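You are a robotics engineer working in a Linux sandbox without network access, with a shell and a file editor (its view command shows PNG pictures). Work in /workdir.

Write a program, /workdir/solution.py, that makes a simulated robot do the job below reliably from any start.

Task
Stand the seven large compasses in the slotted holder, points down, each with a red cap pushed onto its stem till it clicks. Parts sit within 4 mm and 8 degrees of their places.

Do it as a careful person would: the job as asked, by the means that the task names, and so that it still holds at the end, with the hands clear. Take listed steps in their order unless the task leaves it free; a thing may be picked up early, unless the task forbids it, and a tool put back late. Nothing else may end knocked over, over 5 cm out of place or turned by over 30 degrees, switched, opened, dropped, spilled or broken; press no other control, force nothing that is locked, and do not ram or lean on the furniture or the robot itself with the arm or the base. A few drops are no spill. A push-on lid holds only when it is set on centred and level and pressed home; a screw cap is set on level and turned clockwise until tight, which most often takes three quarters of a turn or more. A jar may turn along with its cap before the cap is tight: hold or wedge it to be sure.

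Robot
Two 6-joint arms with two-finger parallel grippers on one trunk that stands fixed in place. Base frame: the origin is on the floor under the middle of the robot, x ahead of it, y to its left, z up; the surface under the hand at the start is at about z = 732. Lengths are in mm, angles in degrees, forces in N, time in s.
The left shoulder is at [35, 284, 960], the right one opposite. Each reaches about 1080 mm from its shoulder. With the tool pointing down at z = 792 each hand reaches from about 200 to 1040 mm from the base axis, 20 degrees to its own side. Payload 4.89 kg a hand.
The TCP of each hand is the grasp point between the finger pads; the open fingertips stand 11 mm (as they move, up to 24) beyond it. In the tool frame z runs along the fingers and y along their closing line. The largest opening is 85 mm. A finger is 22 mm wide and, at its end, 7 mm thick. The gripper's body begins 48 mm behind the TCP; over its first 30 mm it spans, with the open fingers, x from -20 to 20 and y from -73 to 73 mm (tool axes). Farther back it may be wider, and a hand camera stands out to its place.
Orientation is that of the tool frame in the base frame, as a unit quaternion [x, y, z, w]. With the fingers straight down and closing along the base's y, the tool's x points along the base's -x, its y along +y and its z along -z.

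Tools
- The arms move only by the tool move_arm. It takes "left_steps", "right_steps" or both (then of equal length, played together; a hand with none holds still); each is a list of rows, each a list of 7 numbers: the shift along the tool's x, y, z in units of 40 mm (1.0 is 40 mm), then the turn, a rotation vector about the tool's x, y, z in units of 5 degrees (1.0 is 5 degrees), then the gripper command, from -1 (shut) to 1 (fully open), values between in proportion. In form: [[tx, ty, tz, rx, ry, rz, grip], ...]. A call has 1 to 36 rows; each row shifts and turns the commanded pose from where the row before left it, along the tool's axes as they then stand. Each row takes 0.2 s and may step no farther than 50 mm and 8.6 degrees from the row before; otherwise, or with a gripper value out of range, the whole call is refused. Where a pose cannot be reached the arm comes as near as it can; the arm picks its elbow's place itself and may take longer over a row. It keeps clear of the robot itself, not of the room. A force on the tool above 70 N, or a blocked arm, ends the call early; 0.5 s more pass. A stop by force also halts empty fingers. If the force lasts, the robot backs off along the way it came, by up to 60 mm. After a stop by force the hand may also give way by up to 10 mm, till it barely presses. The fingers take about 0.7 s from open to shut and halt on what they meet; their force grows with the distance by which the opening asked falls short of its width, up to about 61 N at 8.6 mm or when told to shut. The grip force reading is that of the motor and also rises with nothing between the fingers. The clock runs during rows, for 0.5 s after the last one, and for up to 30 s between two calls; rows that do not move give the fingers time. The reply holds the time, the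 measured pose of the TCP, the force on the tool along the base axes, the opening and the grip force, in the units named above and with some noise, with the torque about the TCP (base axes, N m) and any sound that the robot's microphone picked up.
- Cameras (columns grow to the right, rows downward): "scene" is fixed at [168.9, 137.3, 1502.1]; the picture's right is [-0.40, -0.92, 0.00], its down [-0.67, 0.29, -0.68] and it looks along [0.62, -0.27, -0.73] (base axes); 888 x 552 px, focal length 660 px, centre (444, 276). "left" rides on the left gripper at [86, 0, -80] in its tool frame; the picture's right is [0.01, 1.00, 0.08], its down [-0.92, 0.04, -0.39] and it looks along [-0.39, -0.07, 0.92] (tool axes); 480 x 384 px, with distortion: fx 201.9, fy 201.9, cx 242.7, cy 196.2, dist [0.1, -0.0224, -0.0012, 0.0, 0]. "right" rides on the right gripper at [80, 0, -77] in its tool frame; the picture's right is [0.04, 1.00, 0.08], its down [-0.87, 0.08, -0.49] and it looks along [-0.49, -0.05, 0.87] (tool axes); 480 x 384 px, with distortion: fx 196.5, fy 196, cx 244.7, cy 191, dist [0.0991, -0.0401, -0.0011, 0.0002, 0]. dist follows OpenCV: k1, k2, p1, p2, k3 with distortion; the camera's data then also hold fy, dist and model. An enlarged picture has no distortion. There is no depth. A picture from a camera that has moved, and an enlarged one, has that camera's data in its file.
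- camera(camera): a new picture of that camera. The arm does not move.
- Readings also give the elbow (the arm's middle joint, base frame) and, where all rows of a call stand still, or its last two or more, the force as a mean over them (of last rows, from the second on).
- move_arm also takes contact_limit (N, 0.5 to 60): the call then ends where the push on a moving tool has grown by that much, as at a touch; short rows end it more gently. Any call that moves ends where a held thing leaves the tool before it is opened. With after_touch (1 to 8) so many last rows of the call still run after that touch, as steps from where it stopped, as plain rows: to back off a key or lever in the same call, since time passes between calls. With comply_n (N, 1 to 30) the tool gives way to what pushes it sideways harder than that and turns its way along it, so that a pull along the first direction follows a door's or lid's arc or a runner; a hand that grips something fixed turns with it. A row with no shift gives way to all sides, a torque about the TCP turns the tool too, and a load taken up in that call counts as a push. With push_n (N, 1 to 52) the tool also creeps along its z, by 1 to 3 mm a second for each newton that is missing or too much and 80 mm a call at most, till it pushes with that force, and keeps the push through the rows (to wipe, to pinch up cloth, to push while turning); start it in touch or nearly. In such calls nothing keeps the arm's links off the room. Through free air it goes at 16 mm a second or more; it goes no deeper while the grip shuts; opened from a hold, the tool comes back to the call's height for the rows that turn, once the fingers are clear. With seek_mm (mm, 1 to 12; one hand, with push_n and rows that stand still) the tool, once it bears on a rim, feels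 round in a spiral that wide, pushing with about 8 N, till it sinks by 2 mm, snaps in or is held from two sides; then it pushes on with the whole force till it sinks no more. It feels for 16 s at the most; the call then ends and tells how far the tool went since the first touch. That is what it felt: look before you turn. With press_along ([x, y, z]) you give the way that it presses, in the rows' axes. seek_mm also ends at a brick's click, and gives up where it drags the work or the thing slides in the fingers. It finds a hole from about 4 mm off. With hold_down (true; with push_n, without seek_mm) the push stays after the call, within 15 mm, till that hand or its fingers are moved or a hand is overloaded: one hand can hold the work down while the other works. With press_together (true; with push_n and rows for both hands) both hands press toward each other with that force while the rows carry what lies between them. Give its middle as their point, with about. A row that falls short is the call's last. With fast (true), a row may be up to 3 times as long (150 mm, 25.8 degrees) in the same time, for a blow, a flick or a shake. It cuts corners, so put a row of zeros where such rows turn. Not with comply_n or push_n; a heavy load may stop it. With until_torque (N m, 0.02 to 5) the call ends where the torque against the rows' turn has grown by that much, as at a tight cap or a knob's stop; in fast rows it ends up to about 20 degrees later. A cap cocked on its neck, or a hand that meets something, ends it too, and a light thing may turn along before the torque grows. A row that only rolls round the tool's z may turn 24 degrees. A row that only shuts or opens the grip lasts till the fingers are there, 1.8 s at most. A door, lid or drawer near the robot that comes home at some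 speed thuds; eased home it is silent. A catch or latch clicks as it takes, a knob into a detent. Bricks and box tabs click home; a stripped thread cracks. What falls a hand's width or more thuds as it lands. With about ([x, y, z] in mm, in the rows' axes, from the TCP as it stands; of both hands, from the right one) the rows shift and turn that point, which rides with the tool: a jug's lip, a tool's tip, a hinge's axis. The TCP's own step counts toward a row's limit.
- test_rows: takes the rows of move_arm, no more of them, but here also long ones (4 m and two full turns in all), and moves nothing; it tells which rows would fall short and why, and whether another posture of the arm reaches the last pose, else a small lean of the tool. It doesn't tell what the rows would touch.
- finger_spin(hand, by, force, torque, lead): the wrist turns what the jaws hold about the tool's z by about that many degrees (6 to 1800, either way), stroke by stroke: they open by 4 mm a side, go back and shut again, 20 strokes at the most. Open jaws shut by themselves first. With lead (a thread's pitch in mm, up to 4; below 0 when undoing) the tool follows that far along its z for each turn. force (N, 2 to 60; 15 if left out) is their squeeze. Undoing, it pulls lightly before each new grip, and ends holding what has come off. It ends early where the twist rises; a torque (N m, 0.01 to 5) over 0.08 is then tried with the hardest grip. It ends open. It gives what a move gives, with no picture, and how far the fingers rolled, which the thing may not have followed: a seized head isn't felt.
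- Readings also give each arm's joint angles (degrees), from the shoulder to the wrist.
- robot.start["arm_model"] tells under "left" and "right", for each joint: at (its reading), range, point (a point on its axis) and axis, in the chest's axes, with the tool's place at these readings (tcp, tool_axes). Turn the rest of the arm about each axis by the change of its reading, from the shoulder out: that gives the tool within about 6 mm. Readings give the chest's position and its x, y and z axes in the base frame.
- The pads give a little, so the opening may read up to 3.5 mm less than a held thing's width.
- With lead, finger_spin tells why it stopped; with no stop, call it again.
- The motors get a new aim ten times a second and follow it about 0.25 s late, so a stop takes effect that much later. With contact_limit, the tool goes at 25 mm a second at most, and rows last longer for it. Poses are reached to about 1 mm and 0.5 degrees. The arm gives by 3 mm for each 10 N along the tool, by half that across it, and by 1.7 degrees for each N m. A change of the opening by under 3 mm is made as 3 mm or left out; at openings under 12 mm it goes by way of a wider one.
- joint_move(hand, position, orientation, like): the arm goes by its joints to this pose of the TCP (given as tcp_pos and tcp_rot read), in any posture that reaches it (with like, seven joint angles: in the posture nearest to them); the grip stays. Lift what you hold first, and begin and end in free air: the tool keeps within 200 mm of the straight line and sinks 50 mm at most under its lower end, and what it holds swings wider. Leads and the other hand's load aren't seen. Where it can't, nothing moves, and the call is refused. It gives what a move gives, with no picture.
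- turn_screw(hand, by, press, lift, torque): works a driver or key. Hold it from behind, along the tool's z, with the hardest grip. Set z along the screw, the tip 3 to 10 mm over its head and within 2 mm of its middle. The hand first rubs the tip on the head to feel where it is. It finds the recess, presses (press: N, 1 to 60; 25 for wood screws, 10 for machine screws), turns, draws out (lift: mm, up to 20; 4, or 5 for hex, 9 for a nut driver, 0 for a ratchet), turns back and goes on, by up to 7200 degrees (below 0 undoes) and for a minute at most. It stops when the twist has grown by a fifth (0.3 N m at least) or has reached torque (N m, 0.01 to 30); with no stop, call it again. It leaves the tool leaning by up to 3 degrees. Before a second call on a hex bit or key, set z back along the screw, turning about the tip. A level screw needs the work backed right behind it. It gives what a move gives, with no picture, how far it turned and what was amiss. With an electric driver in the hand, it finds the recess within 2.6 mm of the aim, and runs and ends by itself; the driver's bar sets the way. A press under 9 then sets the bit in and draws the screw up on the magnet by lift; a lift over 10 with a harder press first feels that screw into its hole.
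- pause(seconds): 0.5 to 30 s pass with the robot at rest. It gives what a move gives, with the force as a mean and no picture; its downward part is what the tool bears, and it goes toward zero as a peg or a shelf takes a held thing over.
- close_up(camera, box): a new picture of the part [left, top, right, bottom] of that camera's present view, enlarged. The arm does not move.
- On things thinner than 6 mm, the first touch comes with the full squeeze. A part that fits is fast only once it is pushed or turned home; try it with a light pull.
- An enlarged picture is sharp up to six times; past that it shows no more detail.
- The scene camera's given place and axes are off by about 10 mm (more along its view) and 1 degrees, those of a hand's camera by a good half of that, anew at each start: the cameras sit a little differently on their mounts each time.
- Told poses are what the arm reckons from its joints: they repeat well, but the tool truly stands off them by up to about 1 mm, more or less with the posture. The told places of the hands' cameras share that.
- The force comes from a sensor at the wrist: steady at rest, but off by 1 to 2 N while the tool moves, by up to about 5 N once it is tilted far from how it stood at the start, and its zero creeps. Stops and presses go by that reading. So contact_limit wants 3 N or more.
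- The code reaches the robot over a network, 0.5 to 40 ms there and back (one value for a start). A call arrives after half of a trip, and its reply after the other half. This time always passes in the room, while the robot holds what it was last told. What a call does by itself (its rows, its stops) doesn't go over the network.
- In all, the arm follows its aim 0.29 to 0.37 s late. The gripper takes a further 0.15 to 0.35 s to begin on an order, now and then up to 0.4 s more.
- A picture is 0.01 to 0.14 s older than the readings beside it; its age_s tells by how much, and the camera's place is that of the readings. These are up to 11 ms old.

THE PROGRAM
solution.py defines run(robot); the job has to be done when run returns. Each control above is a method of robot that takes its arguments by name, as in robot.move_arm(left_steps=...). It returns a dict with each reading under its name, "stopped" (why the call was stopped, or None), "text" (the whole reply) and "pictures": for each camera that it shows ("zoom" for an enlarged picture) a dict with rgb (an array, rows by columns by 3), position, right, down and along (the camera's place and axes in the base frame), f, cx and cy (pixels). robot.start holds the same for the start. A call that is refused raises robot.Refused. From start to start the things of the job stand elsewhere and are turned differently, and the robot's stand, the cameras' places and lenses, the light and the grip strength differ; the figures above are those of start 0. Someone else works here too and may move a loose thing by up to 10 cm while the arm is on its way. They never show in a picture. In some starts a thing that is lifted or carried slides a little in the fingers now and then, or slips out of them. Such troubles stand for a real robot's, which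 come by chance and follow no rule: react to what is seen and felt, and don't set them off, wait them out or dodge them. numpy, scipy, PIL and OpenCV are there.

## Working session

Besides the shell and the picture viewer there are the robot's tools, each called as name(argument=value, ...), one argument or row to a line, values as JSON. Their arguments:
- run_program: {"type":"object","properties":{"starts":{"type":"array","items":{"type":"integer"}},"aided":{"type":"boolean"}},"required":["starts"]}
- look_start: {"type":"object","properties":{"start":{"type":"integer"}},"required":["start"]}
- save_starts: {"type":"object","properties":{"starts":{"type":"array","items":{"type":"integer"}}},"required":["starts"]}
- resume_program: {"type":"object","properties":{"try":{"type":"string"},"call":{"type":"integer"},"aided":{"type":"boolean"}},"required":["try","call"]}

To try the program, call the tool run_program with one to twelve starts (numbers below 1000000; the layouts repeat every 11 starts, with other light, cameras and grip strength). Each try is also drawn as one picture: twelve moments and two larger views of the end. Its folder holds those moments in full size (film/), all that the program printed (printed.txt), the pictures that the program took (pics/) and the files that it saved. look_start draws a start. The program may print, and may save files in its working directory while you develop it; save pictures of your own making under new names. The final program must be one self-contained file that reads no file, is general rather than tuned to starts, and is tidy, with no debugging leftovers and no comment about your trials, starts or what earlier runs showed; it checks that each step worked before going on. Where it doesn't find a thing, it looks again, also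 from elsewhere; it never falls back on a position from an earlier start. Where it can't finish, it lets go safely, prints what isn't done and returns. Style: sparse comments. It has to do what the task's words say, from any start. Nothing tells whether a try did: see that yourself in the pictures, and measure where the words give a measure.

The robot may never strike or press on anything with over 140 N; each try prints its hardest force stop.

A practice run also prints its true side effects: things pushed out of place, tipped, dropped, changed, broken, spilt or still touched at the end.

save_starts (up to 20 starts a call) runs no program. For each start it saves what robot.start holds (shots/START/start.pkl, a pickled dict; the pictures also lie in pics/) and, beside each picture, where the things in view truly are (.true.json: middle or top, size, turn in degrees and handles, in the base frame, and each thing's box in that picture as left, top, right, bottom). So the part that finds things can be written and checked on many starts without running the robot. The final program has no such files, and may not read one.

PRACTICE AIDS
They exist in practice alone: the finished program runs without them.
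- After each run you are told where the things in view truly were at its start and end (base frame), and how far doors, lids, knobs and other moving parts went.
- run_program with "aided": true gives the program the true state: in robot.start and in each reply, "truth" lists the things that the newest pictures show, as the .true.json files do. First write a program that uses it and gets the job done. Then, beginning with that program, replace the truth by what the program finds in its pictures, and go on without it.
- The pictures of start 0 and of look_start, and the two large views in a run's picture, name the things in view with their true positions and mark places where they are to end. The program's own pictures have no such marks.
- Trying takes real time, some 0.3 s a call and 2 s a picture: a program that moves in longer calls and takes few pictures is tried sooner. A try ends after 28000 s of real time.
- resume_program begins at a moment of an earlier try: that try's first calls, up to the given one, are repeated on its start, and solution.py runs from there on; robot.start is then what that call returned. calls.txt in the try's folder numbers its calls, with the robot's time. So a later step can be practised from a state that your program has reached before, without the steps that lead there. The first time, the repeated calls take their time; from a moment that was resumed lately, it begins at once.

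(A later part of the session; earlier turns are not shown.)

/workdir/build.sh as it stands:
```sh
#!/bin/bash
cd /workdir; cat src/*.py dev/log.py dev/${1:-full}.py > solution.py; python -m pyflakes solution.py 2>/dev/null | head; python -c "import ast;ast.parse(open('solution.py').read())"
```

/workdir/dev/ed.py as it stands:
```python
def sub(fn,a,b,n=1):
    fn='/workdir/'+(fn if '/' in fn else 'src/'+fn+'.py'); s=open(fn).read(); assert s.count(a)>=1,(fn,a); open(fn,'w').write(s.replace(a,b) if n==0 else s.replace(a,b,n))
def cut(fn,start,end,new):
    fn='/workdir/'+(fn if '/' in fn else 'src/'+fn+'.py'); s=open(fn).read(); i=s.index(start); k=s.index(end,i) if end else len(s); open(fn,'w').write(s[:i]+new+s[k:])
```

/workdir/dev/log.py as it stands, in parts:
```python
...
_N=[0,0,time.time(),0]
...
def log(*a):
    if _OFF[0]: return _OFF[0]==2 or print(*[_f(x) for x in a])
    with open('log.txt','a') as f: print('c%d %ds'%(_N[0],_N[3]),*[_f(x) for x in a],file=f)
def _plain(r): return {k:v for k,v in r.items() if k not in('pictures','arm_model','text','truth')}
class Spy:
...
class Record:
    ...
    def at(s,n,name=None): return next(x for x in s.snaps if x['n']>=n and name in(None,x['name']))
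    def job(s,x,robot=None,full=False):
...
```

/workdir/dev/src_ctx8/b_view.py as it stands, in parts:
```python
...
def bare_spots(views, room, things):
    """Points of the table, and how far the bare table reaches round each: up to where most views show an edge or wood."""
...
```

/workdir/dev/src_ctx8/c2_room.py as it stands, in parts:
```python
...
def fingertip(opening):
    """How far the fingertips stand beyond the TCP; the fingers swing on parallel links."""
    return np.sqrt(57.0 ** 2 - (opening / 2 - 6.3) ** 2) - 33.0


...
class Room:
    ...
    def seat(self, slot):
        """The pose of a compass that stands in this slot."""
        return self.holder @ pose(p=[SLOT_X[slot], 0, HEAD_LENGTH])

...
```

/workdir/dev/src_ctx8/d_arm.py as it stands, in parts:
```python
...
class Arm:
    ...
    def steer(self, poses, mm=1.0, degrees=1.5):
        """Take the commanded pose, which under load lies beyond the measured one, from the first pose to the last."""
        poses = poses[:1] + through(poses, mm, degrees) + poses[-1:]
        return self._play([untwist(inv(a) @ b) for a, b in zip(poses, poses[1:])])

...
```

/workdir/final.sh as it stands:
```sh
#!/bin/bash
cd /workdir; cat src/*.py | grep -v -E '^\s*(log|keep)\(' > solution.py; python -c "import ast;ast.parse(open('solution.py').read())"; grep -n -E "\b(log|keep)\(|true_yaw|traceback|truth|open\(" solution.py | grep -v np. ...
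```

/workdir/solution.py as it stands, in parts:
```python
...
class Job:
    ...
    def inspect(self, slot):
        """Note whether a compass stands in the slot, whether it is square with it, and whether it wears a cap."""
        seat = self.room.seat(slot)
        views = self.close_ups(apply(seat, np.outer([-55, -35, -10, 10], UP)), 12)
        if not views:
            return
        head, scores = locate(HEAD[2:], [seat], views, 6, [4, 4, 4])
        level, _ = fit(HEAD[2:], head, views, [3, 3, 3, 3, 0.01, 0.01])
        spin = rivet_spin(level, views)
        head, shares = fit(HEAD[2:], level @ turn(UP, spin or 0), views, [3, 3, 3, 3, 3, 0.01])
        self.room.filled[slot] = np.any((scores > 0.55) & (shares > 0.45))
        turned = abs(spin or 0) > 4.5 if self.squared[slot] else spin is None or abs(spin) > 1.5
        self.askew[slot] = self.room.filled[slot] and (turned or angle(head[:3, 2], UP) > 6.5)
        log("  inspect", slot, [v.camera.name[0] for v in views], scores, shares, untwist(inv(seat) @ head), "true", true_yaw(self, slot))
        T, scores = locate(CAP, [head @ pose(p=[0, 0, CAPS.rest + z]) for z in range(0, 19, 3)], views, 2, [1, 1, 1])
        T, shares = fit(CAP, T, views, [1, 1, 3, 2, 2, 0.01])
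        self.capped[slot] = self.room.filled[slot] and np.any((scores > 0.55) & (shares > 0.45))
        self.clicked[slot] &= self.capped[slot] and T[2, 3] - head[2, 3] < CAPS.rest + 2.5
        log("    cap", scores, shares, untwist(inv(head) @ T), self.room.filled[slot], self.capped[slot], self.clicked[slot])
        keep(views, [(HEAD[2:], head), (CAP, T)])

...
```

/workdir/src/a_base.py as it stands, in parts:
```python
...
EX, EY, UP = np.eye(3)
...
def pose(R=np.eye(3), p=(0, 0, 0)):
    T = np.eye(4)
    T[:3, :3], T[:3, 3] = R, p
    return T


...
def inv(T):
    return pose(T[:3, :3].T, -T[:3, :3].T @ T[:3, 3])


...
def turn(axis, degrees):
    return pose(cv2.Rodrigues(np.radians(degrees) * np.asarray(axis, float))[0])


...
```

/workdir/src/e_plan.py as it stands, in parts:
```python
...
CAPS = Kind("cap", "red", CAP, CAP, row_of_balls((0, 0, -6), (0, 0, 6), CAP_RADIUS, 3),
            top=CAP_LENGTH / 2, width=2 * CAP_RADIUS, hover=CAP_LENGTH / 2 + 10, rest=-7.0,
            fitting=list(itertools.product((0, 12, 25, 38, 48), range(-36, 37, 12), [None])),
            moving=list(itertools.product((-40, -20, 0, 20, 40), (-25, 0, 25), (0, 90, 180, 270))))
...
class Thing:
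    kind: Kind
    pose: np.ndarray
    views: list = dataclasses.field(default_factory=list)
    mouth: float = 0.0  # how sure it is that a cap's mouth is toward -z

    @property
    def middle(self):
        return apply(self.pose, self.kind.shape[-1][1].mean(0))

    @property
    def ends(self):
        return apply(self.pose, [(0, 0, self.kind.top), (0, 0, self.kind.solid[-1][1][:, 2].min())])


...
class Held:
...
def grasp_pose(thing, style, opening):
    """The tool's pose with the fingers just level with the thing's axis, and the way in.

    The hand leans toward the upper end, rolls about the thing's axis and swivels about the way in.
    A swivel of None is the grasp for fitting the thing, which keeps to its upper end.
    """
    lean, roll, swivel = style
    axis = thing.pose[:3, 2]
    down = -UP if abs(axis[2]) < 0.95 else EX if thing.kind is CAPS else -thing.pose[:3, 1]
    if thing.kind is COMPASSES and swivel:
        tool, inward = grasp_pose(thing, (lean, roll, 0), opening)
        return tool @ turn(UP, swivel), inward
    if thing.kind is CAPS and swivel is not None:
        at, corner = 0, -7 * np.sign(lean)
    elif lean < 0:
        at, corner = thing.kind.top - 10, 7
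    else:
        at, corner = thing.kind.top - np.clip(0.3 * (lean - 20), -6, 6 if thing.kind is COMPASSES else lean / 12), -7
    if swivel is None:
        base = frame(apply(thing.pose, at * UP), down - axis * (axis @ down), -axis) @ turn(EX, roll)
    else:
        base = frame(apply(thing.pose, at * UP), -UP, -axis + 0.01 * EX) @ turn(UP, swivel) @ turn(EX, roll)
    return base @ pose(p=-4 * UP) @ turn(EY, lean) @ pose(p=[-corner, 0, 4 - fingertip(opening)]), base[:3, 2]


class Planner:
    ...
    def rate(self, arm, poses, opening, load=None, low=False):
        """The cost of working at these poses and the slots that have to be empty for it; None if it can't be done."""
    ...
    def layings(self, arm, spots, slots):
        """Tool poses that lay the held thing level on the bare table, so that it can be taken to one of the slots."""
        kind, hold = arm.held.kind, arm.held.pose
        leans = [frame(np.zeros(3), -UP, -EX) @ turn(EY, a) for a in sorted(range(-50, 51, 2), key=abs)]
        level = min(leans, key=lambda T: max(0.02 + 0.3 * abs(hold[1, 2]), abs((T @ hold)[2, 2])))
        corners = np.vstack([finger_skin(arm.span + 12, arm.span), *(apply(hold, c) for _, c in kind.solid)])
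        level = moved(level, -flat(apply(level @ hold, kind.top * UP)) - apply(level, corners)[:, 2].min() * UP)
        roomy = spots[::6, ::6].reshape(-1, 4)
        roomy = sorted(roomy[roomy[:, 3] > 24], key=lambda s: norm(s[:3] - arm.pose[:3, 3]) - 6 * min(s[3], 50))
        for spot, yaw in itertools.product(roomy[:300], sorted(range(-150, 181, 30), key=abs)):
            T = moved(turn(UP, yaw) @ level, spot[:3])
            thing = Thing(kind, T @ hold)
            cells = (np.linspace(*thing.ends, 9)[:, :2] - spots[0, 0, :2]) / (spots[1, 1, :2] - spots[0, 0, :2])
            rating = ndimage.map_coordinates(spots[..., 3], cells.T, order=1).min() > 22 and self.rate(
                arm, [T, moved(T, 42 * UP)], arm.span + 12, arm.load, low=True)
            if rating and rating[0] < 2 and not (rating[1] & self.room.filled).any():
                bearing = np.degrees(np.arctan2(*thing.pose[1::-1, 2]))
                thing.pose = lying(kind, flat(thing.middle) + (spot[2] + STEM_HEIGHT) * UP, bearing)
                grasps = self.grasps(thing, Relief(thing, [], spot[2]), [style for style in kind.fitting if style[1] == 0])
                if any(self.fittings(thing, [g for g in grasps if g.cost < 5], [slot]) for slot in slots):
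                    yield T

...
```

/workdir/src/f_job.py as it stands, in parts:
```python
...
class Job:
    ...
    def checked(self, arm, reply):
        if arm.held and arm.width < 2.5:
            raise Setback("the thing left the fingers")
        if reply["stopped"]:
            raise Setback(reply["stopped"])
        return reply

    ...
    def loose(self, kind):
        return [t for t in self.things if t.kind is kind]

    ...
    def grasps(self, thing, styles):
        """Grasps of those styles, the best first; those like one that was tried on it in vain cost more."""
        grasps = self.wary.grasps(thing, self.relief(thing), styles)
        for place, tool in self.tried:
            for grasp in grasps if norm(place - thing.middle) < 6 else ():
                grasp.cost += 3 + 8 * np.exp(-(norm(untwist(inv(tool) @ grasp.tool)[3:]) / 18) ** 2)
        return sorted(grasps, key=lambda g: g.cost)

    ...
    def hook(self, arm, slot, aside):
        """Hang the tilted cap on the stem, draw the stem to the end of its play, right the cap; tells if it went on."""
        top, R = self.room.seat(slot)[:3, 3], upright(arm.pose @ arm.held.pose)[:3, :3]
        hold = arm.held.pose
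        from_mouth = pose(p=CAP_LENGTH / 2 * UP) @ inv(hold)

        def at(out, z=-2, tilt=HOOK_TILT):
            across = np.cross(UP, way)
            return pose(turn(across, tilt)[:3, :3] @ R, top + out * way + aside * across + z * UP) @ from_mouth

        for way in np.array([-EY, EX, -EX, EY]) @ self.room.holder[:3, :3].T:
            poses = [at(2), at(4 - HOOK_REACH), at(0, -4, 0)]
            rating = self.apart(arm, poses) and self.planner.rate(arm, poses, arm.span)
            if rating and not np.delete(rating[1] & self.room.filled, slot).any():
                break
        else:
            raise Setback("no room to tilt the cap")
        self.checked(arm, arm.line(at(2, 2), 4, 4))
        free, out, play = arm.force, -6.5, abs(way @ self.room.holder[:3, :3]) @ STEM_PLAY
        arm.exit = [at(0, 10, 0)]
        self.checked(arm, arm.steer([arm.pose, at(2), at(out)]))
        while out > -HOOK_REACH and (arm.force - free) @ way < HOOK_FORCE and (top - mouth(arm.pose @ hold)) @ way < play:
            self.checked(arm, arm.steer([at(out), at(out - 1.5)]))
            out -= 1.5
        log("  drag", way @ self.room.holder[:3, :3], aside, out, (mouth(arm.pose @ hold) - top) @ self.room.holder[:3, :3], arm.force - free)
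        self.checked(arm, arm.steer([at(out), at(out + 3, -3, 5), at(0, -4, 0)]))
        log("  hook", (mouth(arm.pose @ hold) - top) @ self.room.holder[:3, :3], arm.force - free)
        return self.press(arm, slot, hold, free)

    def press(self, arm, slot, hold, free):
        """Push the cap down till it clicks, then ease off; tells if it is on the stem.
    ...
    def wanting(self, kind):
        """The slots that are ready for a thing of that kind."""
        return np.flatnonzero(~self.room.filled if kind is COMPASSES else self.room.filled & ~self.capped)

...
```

View /workdir/runs/044_start69/film.png

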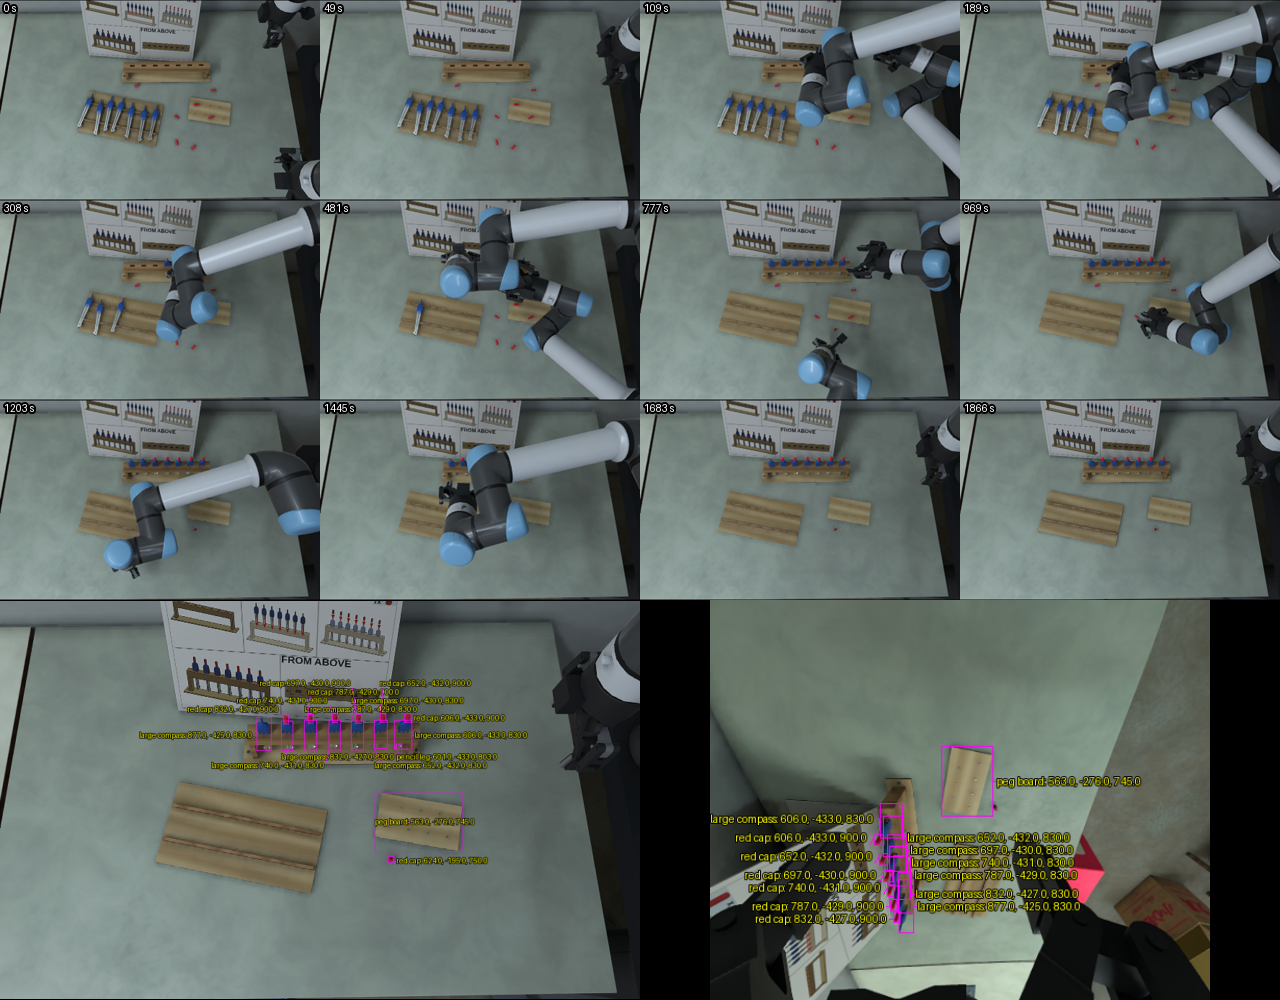

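```bash
cd /workdir && awk '{n=substr($1,2)+0} n>=292 && n<=344' runs/044_start69/log.txt | cut -c1-170
```

```text
c292 618s take cap left [38 0 None] 20 depth 4.00 3.26 True [0.70 -0.70 -0.10] [-0.49 1.30 -0.05]
c293 620s   width 9.20 [1.30 -0.50 -0.30]
c297 636s bring 10.48 10.48 108 4 [-313 80.58 68.00] [0.01 -0.78 -0.62]
c299 636s   stem [r l] [0.80 0.82] [-0.09 0.20 -1.49] [[-0.06 -2.38 1.64] [1.47 -1.98 1.57]]
c299 636s   held [r l] [0.68 0.97] [1.00 -2.28 1.96 0.11 0.00 -0.00]
c299 636s   off [0.56 -2.14 1.62] 0.51
c306 647s   drag [1.00 0.00 0.00] 0 -14.00 [-13.19 0.19 -1.57] [0.30 0.20 -1.10]
c307 651s   hook [0.52 -0.15 -4.01] [0.00 -0.10 -0.40]
c308 652s    press -4.01 [0.30 0.00 -0.60] 9.70
c309 653s    press -6.81 [0.60 -0.20 -0.60] 9.70
c310 654s    press -9.71 [-0.20 0.10 -0.30] 9.70
c311 655s    press -12.91 [0.60 -0.10 -0.60] 9.70
c312 656s    press -15.81 [0.20 -0.10 1.60] 9.70
c313 657s    press -17.99 [-0.10 0.60 5.20] 9.70
c314 658s    press -17.99 [-0.30 1.30 10.60] 9.70
c315 660s    press -18.00 [-0.70 2.10 13.20] 9.70
c316 661s    press -18.04 [-1.00 2.80 17.30] 9.70
c317 662s    press -18.01 [-1.40 2.60 21.90] 9.70
c318 663s    press -18.11 [-1.10 3.20 26.10] 9.70
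c319 664s    press -18.08 [-1.70 3.70 30.70] 9.70
c320 665s    press -18.10 [-3.90 4.10 35.00] 9.20
c321 666s    press -18.27 [-2.70 4.60 39.40] 9.20
c322 667s    press -18.33 [-4.70 5.30 42.30] 9.20
c323 668s    press -18.44 [-3.60 7.00 46.60] 9.20
c324 669s    press -18.56 [-4.10 6.90 50.60] 9.20
c325 670s    press -18.69 [-5.70 7.50 53.40] 9.20
c326 671s    press -18.62 [-6.10 8.20 55.40] 9.20
c327 672s    press -18.75 [-6.30 8.90 56.80] 9.20
c328 673s    press -18.60 [-4.40 9.30 58.60] 9.20
c329 674s    press -18.70 [-6.80 9.90 59.80] 9.20
c330 675s    press -18.74 [-7.00 9.90 61.20] 9.20
c340 686s    TEXT [heard: thud]
c344 688s   inspect 1 [s r l] [0.53 0.71 0.93] [0.62 0.38 0.89] [-0.90 0.13 -0.93 0.74 -0.18 -0.00] true None
c344 688s     cap [0.12 0.06 0.00] [0.00 0.00 0.00] [0.00 0.00 -7.00 0.00 0.00 0.00] True False False
c344 688s PLAN [699 -145 745] right [38 0 None] 2.67 3.00 slot 0
```

```bash
cd /workdir && cat > dev/presses.py <<'E'
import glob,re,sys
tot=snap=0; rows=[]
for f in sorted(glob.glob('/workdir/runs/0[2-9]*/log.txt')):
    if int(f.split('/')[3][:3])<int(sys.argv[1]): continue
    L=open(f).read().split('\n'); i=0
    for i,l in enumerate(L):
        if 's   hook' in l:
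            j=i+1; P=[]; heard=False
            while j<len(L) and (' press' in L[j] or 'TEXT' in L[j]):
                if ' press' in L[j] and 'TEXT' not in L[j]: P.append([float(x) for x in re.findall(r'-?\d+\.?\d*',L[j].split('press')[1])])
                heard|='snap' in L[j]; j+=1
            d=[float(x) for x in re.findall(r'-?\d+\.?\d*',L[i-1].split('drag')[1])] if 'drag' in L[i-1] else None
            tot+=1; snap+=heard
            rows.append((d,heard,P))
            if not heard and P and P[-1][0]<-12:
                nxt=next((x for x in L[j:j+4] if '    cap [' in x),L[j])
                print(f.split('/')[3],l.split()[0],'h',P[-1][0],'F',P[-1][3],'way',d and d[:2],'|',nxt[-75:])
print(tot,snap)
import numpy as np
for name,sel in (('across',lambda d:abs(d[1])>0.5),('along',lambda d:abs(d[0])>0.5)):
    R=[(np.hypot(*d[-3:-1]),h) for d,h,P in rows if d and len(d)==11 and sel(d)]
    print(name,len(R),'ok',sum(h for f,h in R),'| felt<2N:',sum(f<2 for f,h in R),'ok',sum(h for f,h in R if f<2))
S=np.array([(P[-1][0],P[-1][3],max(p[3] for p in P),next((p[0] for p in P if p[3]>7),np.nan)) for d,h,P in rows if h and P])
print(np.nanpercentile(S,[0,5,50,95,100],axis=0).round(1))
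E
python dev/presses.py 24
```

```text
Traceback (most recent call last):
  File "/workdir/dev/presses.py", line 15, in <module>
    if not heard and P and P[-1][0]<-12:
                           ~~~~~^^^
IndexError: list index out of range
```

```bash
cd /workdir && sed -i "s/if ' press' in L\[j\] and 'TEXT' not in L\[j\]/if 's    press' in L[j]/; s/(' press' in L\[j\] or/('s    press' in L[j] or/" dev/presses.py && python dev/presses.py 21
```

```text
024_start13 c582 h -15.12 F 14.7 way [0.0, -1.0] |  [0.96 0.96] [0.97 0.98] [-0.17 0.31 -7.23 -0.02 -0.34 0.00] True True True
044_start69 c307 h -18.74 F 61.2 way [1.0, 0.0] | 06 0.00] [0.00 0.00 0.00] [0.00 0.00 -7.00 0.00 0.00 0.00] True False False
434 326
across 383 ok 306 | felt<2N: 26 ok 0
along 24 ok 9 | felt<2N: 3 ok 0
[[-19.1   0.7   3.1 -17.6]
 [-17.1   4.8   5.1 -16.8]
 [-16.6  14.2  14.2 -16.3]
 [-16.1  35.4  35.4  -4.3]
 [ -7.1  56.3  56.3  -2.6]]
```

```bash
cd /workdir && awk '{n=substr($1,2)+0} n>=581 && n<=592' runs/024_start13/log.txt | cut -c1-130; cat >> dev/presses.py <<'E'
R=np.array([(np.hypot(*d[-3:-1]),h,d[-1]) for d,h,P in rows if d and len(d)==11])
for a,b in zip([0,1,2,3,4,5,7,9,12],[1,2,3,4,5,7,9,12,99]):
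    s=(R[:,0]>=a)&(R[:,0]<b); print(a,b,s.sum(),int(R[s,1].sum()))
print([(round(d[5],1),round(np.hypot(*d[-3:-1]),1),int(h)) for d,h,P in rows if d and len(d)==11 and abs(d[0])>.5])
print([P[-1][0] for d,h,P in rows if h and P and P[-1][0]>-14])
E
python dev/presses.py 21 | tail -11 | sed 's/np.float64//g'
```

```text
c581 991s   drag [0.00 -1.00 -0.00] 0 -15.50 [-0.28 13.03 -2.19] [0.70 -6.40 0.70]
c582 995s   hook [0.69 1.02 -3.12] [-0.10 1.80 3.30]
c583 996s    press -3.12 [-0.30 1.60 8.80] 8.30
c584 997s    press -3.13 [-1.00 1.90 14.10] 8.30
c585 998s    press -3.19 [-1.50 1.70 14.50] 9.00
c586 999s    press -5.51 [-0.90 1.50 14.70] 9.00
c587 1000s    press -8.63 [0.80 0.00 14.70] 9.00
c588 1001s    press -11.96 [1.00 0.00 14.80] 8.30
c589 1002s    press -15.12 [1.00 0.20 14.70] 8.30
c590 1004s    TEXT [heard: thud stopped in row 2 (left hand): the held thing left the tool; the commanded pose is now the measured
c590 1004s SETBACK the thing left the fingers [run w work w fit_one w cap_on hook press checked]
0 1 19 0
1 2 10 0
2 3 6 0
3 4 7 5
4 5 5 2
5 7 27 22
7 9 8 5
9 12 272 237
12 99 53 44
[(8.8, (10.1), 1), (6.2, (11.7), 1), (8.4, (5.3), 0), (8.5, (1.7), 0), (8.4, (5.2), 0), (8.8, (2.4), 0), (9.1, (5.2), 0), (9.5, (5.9), 0), (8.7, (8.6), 1), (-8.2, (3.7), 0), (-8.2, (2.0), 0), (-9.5, (4.8), 0), (8.6, (9.3), 0), (6.0, (9.6), 0), (7.0, (9.4), 1), (9.2, (9.5), 0), (8.9, (10.3), 1), (7.0, (9.4), 1), (5.9, (9.4), 1), (6.9, (11.7), 1), (-13.2, (0.4), 0), (8.1, (10.2), 0), (8.7, (10.0), 0), (8.5, (11.1), 1)]
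[-13.59, -13.28, -7.13, -13.32]
```

```bash
cd /workdir && python - <<'E'
exec(open('dev/ed.py').read())
sub('f_job','''        self.checked(arm, arm.steer([at(out), at(out + 3, -3, 5), at(0, -4, 0)]))
''','''        felt = (arm.force - free) @ way > 2
        self.checked(arm, arm.steer([at(out), at(out + 3, -3, 5), at(0, -4, 0)]))
''')
sub('f_job','return self.press(arm, slot, hold, free)','return felt and self.press(arm, slot, hold, free)')
sub('e_plan','''    @property
    def ends(self):''','''    @property
    def stands(self):
        return abs(self.pose[2, 2]) > 0.95

    @property
    def ends(self):''')
sub('e_plan','down = -UP if abs(axis[2]) < 0.95 else EX','down = -UP if not thing.stands else EX')
sub('e_plan','-UP, -axis + 0.01 * EX) @','-UP, EX if thing.stands else -axis) @')
sub('e_plan','sorted(range(-50, 51, 2), key=abs)','sorted(range(-26, 49, 2), key=abs)')
E
sed -n '80,130p' dev/log.py; cat > /tmp/t.py <<'E'
exec(open('/workdir/dev/lib.py').read())
rec=Record('044_start69'); j,_=rec.job(rec.at(732,'fit_one'),full=True)
t=j.loose(CAPS)[0]; print(t.pose,t.mouth); j.tried=[]
spots=bare_spots(j.overview,j.room,j.things)
seen=set()
for g in j.grasps(t,CAPS.moving+CAPS.fitting):
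    key=(g.arm.name,g.style[0],abs(g.style[1]),g.style[2] is None)
    if key in seen or g.arm.name=='left': continue
    seen.add(key); arm=g.arm
    arm.held=Held(CAPS,inv(g.tool)@t.pose,g.tool); arm.readings.update({arm.name+'_tcp_pos':g.tool[:3,3],arm.name+'_grip_width':9.})
    t0=time.time(); T=next(j.wary.layings(arm,spots,j.wanting(CAPS)),None)
    print(arm.name,g.style,round(g.cost,1),g.depth,None if T is None else ((T@arm.held.pose)[:3,2],(T@arm.held.pose)[2,3]-j.room.table),round(time.time()-t0,1)); arm.held=None
E
python /tmp/t.py
```

```text
            if s.calls[n][1]==camera: _N[0]=n; return {'pictures':{'zoom':loadpic(s.files[n])}}
            n+=1
        raise LookupError('no picture of '+camera)
    def view(s,j,n,shift=np.zeros(3)):
        j.arms[0].readings.update(s.calls[n][2])
        v=next(e for e in j.eyes if e.name==s.calls[n][1])._view(loadpic(s.files[n])); v.n=n
        v.screens=j.screens(v.eye); v.shift=shift; return v
    def at(s,n,name=None): return next(x for x in s.snaps if x['n']>=n and name in(None,x['name']))
    def job(s,x,robot=None,full=False):
        if robot: robot.start=s.start
        j=Job(robot or s); s.n=x['n']
        for e,(m,w) in zip(j.eyes,x['cal']): e.mount,e.white=m,w
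        j.room.furnish(x['holder'],x['leaflet']); j.room.filled[:]=x['filled']; j.capped[:]=x['capped']; j.clicked[:]=x['clicked']; j.room.litter=x['litter']
        j.tried=x['tried']
        j.things=[Thing(_KINDS[k],T,[s.view(j,*v) for v in vs] if full else [],m) for k,T,vs,m in x['things']]
        if full: j.overview=[s.view(j,n) for n in x['overview']]
        for a,(o,e,h) in zip(j.arms,x['arms']): a.opening,a.exit,a.held=o,e,h and Held(_KINDS[h[0]],*h[1:])
        j.arms[0].readings.update(x['now'])
        return j,[{'arm':j.arms,'kind':_KINDS,'thing':j.things}[t][v] if t not in('v','free','views') else v if t=='v' else [s.view(j,n) for n in v] if t=='views' else Thing(_KINDS[v[0]],v[1]) for t,v in x['args']]
    def play(s,x,full=False):
        j,a=s.job(x,full=full)
        try: return j,getattr(j,x['name'])(*a)
        except (Setback,LookupError,AttributeError) as e:
            if isinstance(e,AttributeError) and 'move_arm' not in str(e): raise
            log('EXC',repr(e)); return j,e
[[  -0.     -1.      0.    624.29]
 [   1.      0.      0.02 -196.29]
 [  -0.02    0.      1.    750.73]
 [   0.      0.      0.      1.  ]] 0.0
right (0, 0, 90) 0.0 8.0 (array([ 0.76, -0.  ,  0.65]), np.float64(11.767885721607513)) 0.0
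right (-20, 0, 90) 2.0 8.0 (array([ 0.93, -0.  ,  0.36]), np.float64(15.791803448177461)) 0.0
right (20, 0, 90) 2.0 8.0 (array([-0.61,  0.35,  0.71]), np.float64(12.874867962252551)) 0.0
right (40, 0, 180) 4.6 8.0 (array([-0.78,  0.47,  0.41]), np.float64(11.723181052719838)) 0.0
right (0, -25, 270) 5.7 4.0 (array([0.66, 0.43, 0.62]), np.float64(9.5782044523894)) 0.0
right (-20, -25, 270) 7.7 4.0 (array([0.83, 0.43, 0.36]), np.float64(14.221390994722697)) 0.0
right (20, 25, 90) 7.7 4.0 (array([-0.64, -0.43,  0.64]), np.float64(9.999540861386663)) 0.0
right (40, 25, 180) 10.3 4.0 (array([-0.52, -0.77,  0.38]), np.float64(9.99954086138655)) 0.1
```

```bash
cd /workdir && cat > dev/exp14.py <<'E'
def run(robot):
    rec=Record('044_start69'); now=_plain(robot.start)
    job,_=rec.job(rec.at(732,'fit_one'),Spy(robot),full=True); job.arms[0].readings.update(now)
    try: job.run()
    except Exception: log(traceback.format_exc())
    log('real',time.time()-_N[2])
E
./build.sh exp14
```

```text
(no output)
```

resume_program(
  try="044_start69",
  call=732,
)

```text
start 69: the program ran to its end; ended at 1626 s after 159 calls; force stops 0; side effects: none; picture: runs/045_start69/film.png
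truly, at the start (base frame, mm): large compass middle [1067.0, -266.0, 759.0], turned 162.0 degrees; large compass middle [1014.0, -238.0, 758.0], turned -5.0 degrees; large compass middle [974.0, -254.0, 759.0], turned 172.0 degrees; large compass middle [936.0, -248.0, 759.0], turned 164.0 degrees; large compass middle [887.0, -227.0, 759.0], turned -7.0 degrees; large compass middle [836.0, -214.0, 758.0], turned 172.0 degrees; large compass middle [792.0, -217.0, 759.0], turned 168.0 degrees; red cap middle [698.0, -248.0, 744.0], turned 145.0 degrees; red cap middle [541.0, -366.0, 744.0], turned -179.0 degrees; red cap middle [616.0, -300.0, 750.0], turned -177.0 degrees; red cap middle [699.0, -144.0, 744.0], turned 105.0 degrees; red cap middle [865.0, -382.0, 744.0], turned 112.0 degrees; red cap middle [633.0, -126.0, 744.0], turned 43.0 degrees; red cap middle [559.0, -246.0, 750.0], turned 30.0 degrees; peg board middle [562.0, -274.0, 745.0], turned 172.0 degrees
truly, at the end (base frame, mm): large compass middle [832.0, -427.0, 830.0], turned 177.0 degrees; large compass middle [877.0, -425.0, 830.0], turned 1.0 degrees; large compass middle [606.0, -433.0, 830.0], turned -179.0 degrees; large compass middle [787.0, -429.0, 830.0], turned -178.0 degrees; large compass middle [651.0, -433.0, 830.0], turned 2.0 degrees; large compass middle [740.0, -431.0, 830.0], turned -179.0 degrees; large compass middle [697.0, -430.0, 830.0], turned 180.0 degrees; red cap middle [740.0, -431.0, 900.0], turned 140.0 degrees; red cap middle [787.0, -429.0, 900.0], turned -11.0 degrees; red cap middle [877.0, -425.0, 900.0], turned 103.0 degrees; red cap middle [606.0, -433.0, 900.0], turned 152.0 degrees; red cap middle [832.0, -427.0, 900.0], turned -162.0 degrees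; red cap middle [651.0, -433.0, 900.0], turned 74.0 degrees; red cap middle [697.0, -430.0, 900.0], turned 52.0 degrees; pencil leg middle [601.0, -433.0, 803.0], turned to 0.0 degrees (shut 0.0, open 60.0); peg board middle [563.0, -276.0, 745.0], turned 171.0 degrees
truly, parts that move: pencil leg turns from 0 (shut) to 60 (open) degrees: 0 at the start, 0 to 0 on the way, 0 at the end; pencil leg turns from 0 (shut) to 60 (open) degrees: 0 at the start, 0 to 0 on the way, 0 at the end; pencil leg turns from 0 (shut) to 60 (open) degrees: 0 at the start, 0 to 0 on the way, 0 at the end; pencil leg turns from 0 (shut) to 60 (open) degrees: 0 at the start, 0 to 0 on the way, 0 at the end; pencil leg turns from 0 (shut) to 60 (open) degrees: 0 at the start, 0 to 0 on the way, 0 at the end; pencil leg turns from 0 (shut) to 60 (open) degrees: -0 at the start, -0 to -0 on the way, -0 at the end; pencil leg turns from 0 (shut) to 60 (open) degrees: 0 at the start, 0 to 0 on the way, 0 at the end; pencil leg turns from 0 (shut) to 60 (open) degrees: -0 at the start, -0 to -0 on the way, -0 at the end
Done: seven compasses stand in the holder, each with its cap clicked on.
```

```bash
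cd /workdir && grep -E "PLAN|MOVE|SETBACK|stock|take cap|put down|settle|drag|TEXT|square|Error" $(ls -d runs/* | tail -1)/log.txt | cut -c1-150 | head -50
```

```text
c46 1434s stock compass []
c48 1434s   settle cap [625 -196 754] [0.92 0.40 -0.00] [0.16 0.63]
c48 1434s   settle cap [625 -196 754] [0.92 0.40 -0.00] [0.16 0.63]
c48 1434s   settle cap [624 -196 750] [0.00 0.02 1.00] [1.00 1.00]
c48 1434s stock cap [[624 -196 750]]
c48 1434s MOVE [624 -196 750] left [0 0 0] 0.00 10.00 slot 6
c52 1445s   settle cap [624 -195 750] [-0.01 -0.02 -1.00] [1.00 0.94]
c54 1450s take cap left [0 0 0] 20 depth 8.00 9.07 False [0.10 -0.50 1.70] [-0.37 1.06 0.22]
c60 1472s put down [684 -143 754] -0.90 False
c64 1475s   settle cap [692 -140 741] [0.64 0.77 0.00] [1.00 0.95]
c64 1475s PLAN [692 -140 741] right [38 0 None] 3.12 4.11 slot 6
c70 1489s   settle cap [690 -141 742] [-0.66 -0.75 -0.00] [0.83 0.86 1.00]
c70 1489s   settle cap [690 -140 744] [-0.67 -0.75 -0.01] [0.81 0.85 0.98]
c72 1493s take cap right [38 0 None] 20 depth 4.00 0.72 True [0.20 0.90 0.70] [-0.68 0.94 0.13]
c83 1520s   drag [-0.00 -1.00 -0.00] 0 -9.50 [0.41 5.07 -0.71] [-0.80 -9.50 4.00]
c94 1533s    TEXT [heard: snap]
c132 1591s square 1 right 28 [0.00 -0.00 -1.00] 11.60 [0.80 0.00 0.40]
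```

```bash
cd /workdir && awk '{n=substr($1,2)+0} n>=448 && n<=478' runs/044_start56/log.txt | cut -c1-150; grep -E "stock cap" runs/044_start56/log.txt; grep -E "inspect 4|square" runs/044_start56/log.txt | cut -c1-150; echo; grep -c "left the fingers" runs/0{3,4}*/log.txt | grep -v ":0"
```

```text
c448 763s    press -3.05 [-0.30 1.40 6.20] 8.20
c449 764s    press -3.14 [0.30 1.20 11.40] 8.20
c450 765s    press -3.26 [-0.70 0.20 14.90] 8.20
c451 766s    press -3.31 [-0.80 1.60 18.80] 8.20
c457 770s   stem [r l] [0.81 0.81] [0.27 0.38 -3.86] [[0.04 -0.48 0.19] [-0.46 -0.55 0.14]]
c457 770s   held [r l] [1.00 0.97] [-0.36 0.55 0.38 0.90 0.00 0.00]
c457 770s   off [0.70 -0.54 -1.49] 0.81
c462 779s   drag [-0.00 -1.00 0.00] 0.90 -11.00 [0.54 7.99 0.12] [12.00 -1.00 5.60]
c463 783s   hook [0.48 1.58 -3.34] [-1.20 -4.00 2.30]
c464 784s    press -3.34 [-1.20 -4.40 7.30] 8.20
c465 785s    press -3.40 [-0.40 -4.80 10.90] 8.20
c466 786s    press -3.39 [-1.30 -5.80 14.10] 8.20
c473 791s   stem [r l] [0.51 0.58] [-0.64 -0.06 -2.98] [[0.78 -1.25 -7.99] [-1.17 0.50 -8.10]]
c473 791s   held [r l] [0.84 0.21] [-0.99 -8.22 -2.31 9.01 -0.00 -0.00]
c473 791s   off [8.08 3.26 -3.95] 9.25
c473 791s SETBACK the cap has shifted in the fingers [run w work w fit_one w cap_on]
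c477 803s    TEXT [stopped in row 4 (right hand): the held thing left the tool; the commanded pose is now the measured one]
c477 803s SETBACK the thing left the fingers [run clear_hands w put_down <genexpr> reach checked]
c86 145s stock cap [[773 -242 730] [690 -117 731] [752 -17.00 725] [829 -75.00 724] [665 -270 724] [669 -155 725] [791 -314 725]]
c528 865s stock cap [[775 -243 731] [830 -76.00 725]]
c137 230s   inspect 4 [s r l] [0.90 0.74 0.93] [0.81 0.40 0.92] [0.34 0.63 0.17 -0.77 -0.21 0.00] true None
c496 826s   inspect 4 [r l] [0.90 0.94] [0.83 0.94] [-0.26 -1.24 -0.14 2.12 -0.55 -0.01] true None
c557 904s   inspect 4 [s r l] [0.93 0.64 0.91] [0.72 0.32 0.90] [-0.44 0.96 0.07 -0.68 -0.54 -2.87] true None
c700 1139s   inspect 4 [r l] [0.89 0.94] [0.89 0.92] [-0.41 -1.29 -0.45 1.30 -0.24 -0.00] true None
c714 1166s square 0 right 28 [0.00 0.14 -0.99] 11.60 [0.30 -0.40 0.90]
c720 1181s square 1 right 34 [0.07 -0.00 -1.00] 11.60 [-0.40 -1.50 0.00]
c726 1196s square 3 right 28 [0.01 0.41 -0.91] 11.60 [-0.50 -0.90 0.80]
c733 1220s square 6 left 34 [0.07 -0.00 -1.00] 11.60 [-1.10 -0.40 3.90]
c754 1247s   inspect 4 [r l] [0.90 0.94] [0.87 0.94] [-0.27 -1.12 -0.48 0.74 -0.08 -0.96] true None

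runs/033_start777779/log.txt:1
runs/044_start56/log.txt:1
```

```bash
cd /workdir && cat > /tmp/t.py <<'E'
exec(open('/workdir/dev/lib.py').read())
def ways(j,slot,leans,rolls):
    out=[]
    for arm, yaw, lean, roll in itertools.product(j.arms, (0, 180), leans, rolls):
        head = j.room.seat(slot) @ pose(p=-42 * UP) @ turn(EX, -roll) @ turn(UP, yaw) @ turn(EY, 180 + lean)
        tool, above = (head @ pose(p=(o - fingertip(12)) * UP) for o in (5, -60))
        r = j.planner.rate(arm, [tool, above], round(28 + 1.5 * roll))
        if r and not np.delete(r[1], slot).any(): out.append((roll,abs(lean)))
    return out
for s in (55,56,57,69,59,60,50,62,52,64,54):
    rec=Record(f'044_start{s}'); j,_=rec.job(rec.snaps[-1]); j.room.filled[:]=True
    print(s,s%11,[len(ways(j,k,range(-24,25,8),range(0,17,4))) for k in range(7)],[min(ways(j,k,range(-32,33,4),range(0,29,4)),default=None) for k in range(7)])
E
python /tmp/t.py
```

```text
55 0 [85, 75, 67, 47, 35, 25, 20] [(0, 0), (0, 0), (0, 0), (0, 0), (0, 0), (0, 0), (0, 0)]
56 1 [58, 58, 56, 52, 61, 56, 58] [(0, 0), (0, 4), (0, 12), (0, 20), (0, 16), (0, 12), (0, 4)]
57 2 [96, 88, 78, 56, 45, 28, 16] [(0, 0), (0, 0), (0, 0), (0, 0), (0, 0), (0, 0), (0, 0)]
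69 3 [58, 55, 54, 47, 46, 38, 30] [(0, 0), (0, 0), (0, 0), (0, 0), (0, 0), (0, 0), (0, 0)]
59 4 [81, 71, 63, 42, 31, 25, 20] [(0, 0), (0, 0), (0, 0), (0, 0), (0, 0), (0, 0), (0, 0)]
60 5 [65, 53, 43, 30, 30, 25, 20] [(0, 0), (0, 0), (0, 0), (0, 0), (0, 0), (0, 0), (0, 0)]
50 6 [88, 78, 68, 49, 39, 26, 20] [(0, 0), (0, 0), (0, 0), (0, 0), (0, 0), (0, 0), (0, 0)]
62 7 [54, 42, 35, 30, 25, 20, 15] [(0, 0), (0, 0), (0, 0), (0, 0), (0, 0), (0, 0), (0, 0)]
52 8 [41, 34, 26, 14, 14, 17, 24] [(0, 20), (0, 28), (0, 32), (4, 28), (8, 28), (4, 32), (4, 24)]
64 9 [94, 85, 74, 58, 45, 30, 20] [(0, 0), (0, 0), (0, 0), (0, 0), (0, 0), (0, 0), (0, 0)]
54 10 [94, 85, 74, 58, 46, 30, 20] [(0, 0), (0, 0), (0, 0), (0, 0), (0, 0), (0, 0), (0, 0)]
```

```bash
cd /workdir && for f in runs/0{2,3,4}*/log.txt; do grep SETBACK $f | sed "s/^c[0-9]* [0-9]*s SETBACK //; s/\[run.* \([a-z_<>]* [a-z_]* [a-z_]*\)\]/[\1]/" | cut -c1-90; done | sort | uniq -c | sort -rn | head -20; grep -H "left the tool\|thud" runs/0{2,3,4}*/log.txt | cut -c1-150
```

```text
     16 no room for the fingers [w fit_one take]
     12 the place can't be reached with this hold [stand w bring]
     11 the fingers met something [w fit_one take]
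      8 the arm fell short [face vantage reach]
      8 no clear way [run clear_hands travel]
      6 no compass is found that can be taken [work w fit_one]
      6 no cap is found that can be taken [work w fit_one]
      5 no clear way [fit_one take travel]
      5 a compass can't be reached to turn it square [run square_up]
      4 the place can't be reached with this hold [w stand correct]
      4 the compass in the fingers does not show clearly [w glance find_held]
      4 the cap does not go onto its stem [fit_one w cap_on]
      4 no part is found that can be taken [run w work]
      3 the cap is no longer where it was [take w refresh]
      3 the cap is no longer where it was [find_mouth w refresh]
      3 the cap has shifted in the fingers [fit_one w cap_on]
      3 no room to tilt the cap [w cap_on hook]
      2 the fingers missed the compass [w fit_one take]
      2 the compass does not go into its slot [fit_one w stand]
      1 the thing left the fingers [hook press checked]
runs/024_start13/log.txt:c590 1004s    TEXT [heard: thud stopped in row 2 (left hand): the held thing left the tool; the commanded pose is now the mea
runs/033_start777779/log.txt:c462 800s    TEXT [stopped in row 6 (right hand): the held thing left the tool; the commanded pose is now the measured on
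runs/044_start56/log.txt:c477 803s    TEXT [stopped in row 4 (right hand): the held thing left the tool; the commanded pose is now the measured one]
runs/044_start69/log.txt:c340 686s    TEXT [heard: thud]
```

```bash
cd /workdir && python - <<'E'
exec(open('dev/ed.py').read())
sub('f_job','turned = abs(spin or 0) > 4.5 if self.squared[slot] else spin is None or abs(spin) > 1.5','turned = not self.squared[slot] or abs(spin or 0) > 4.5')
E
./final.sh && cp solution.py dev/final_v3.py && diff dev/final_v2.py solution.py | grep '^>' | cut -c1-140; awk 'length>126' solution.py | wc -l
```

```text
  2153  13682 106179 solution.py
> STEM_HEIGHT = 5.5  # of the stem's axis when the compass lies flat
>     def stands(self):
>         return abs(self.pose[2, 2]) > 0.95
> 
>     @property
>         else:
>             table = min(table, thing.ends[0, 2] - STEM_HEIGHT)
>     down = -UP if not thing.stands else EX if thing.kind is CAPS else -thing.pose[:3, 1]
>         base = frame(apply(thing.pose, at * UP), -UP, EX if thing.stands else -axis) @ turn(UP, swivel) @ turn(EX, roll)
>         leans = [frame(np.zeros(3), -UP, -EX) @ turn(EY, a) for a in sorted(range(-26, 49, 2), key=abs)]
>                 thing.pose = lying(kind, flat(thing.middle) + (spot[2] + STEM_HEIGHT) * UP, bearing)
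>     def take_stock(self, kind, wanted, closer):
>                 self.identify(kind, point, 14 if kind is COMPASSES else 8, closer)
>     def identify(self, kind, point, radius, closer=False):
>         """Note the thing that close-ups show within that radius of the point; with closer, the cameras first go near it."""
>         views = [] if closer else self.close_ups(point, margin, sights=sights)
>         turned = not self.squared[slot] or abs(spin or 0) > 4.5
>         felt = (arm.force - free) @ way > 2
>         return felt and self.press(arm, slot, hold, free)
>         for kind, placed in ((COMPASSES, filled), (CAPS, self.capped)):
>             self.take_stock(kind, np.sum(~placed), closer=idle % 2 == 1)
0
```

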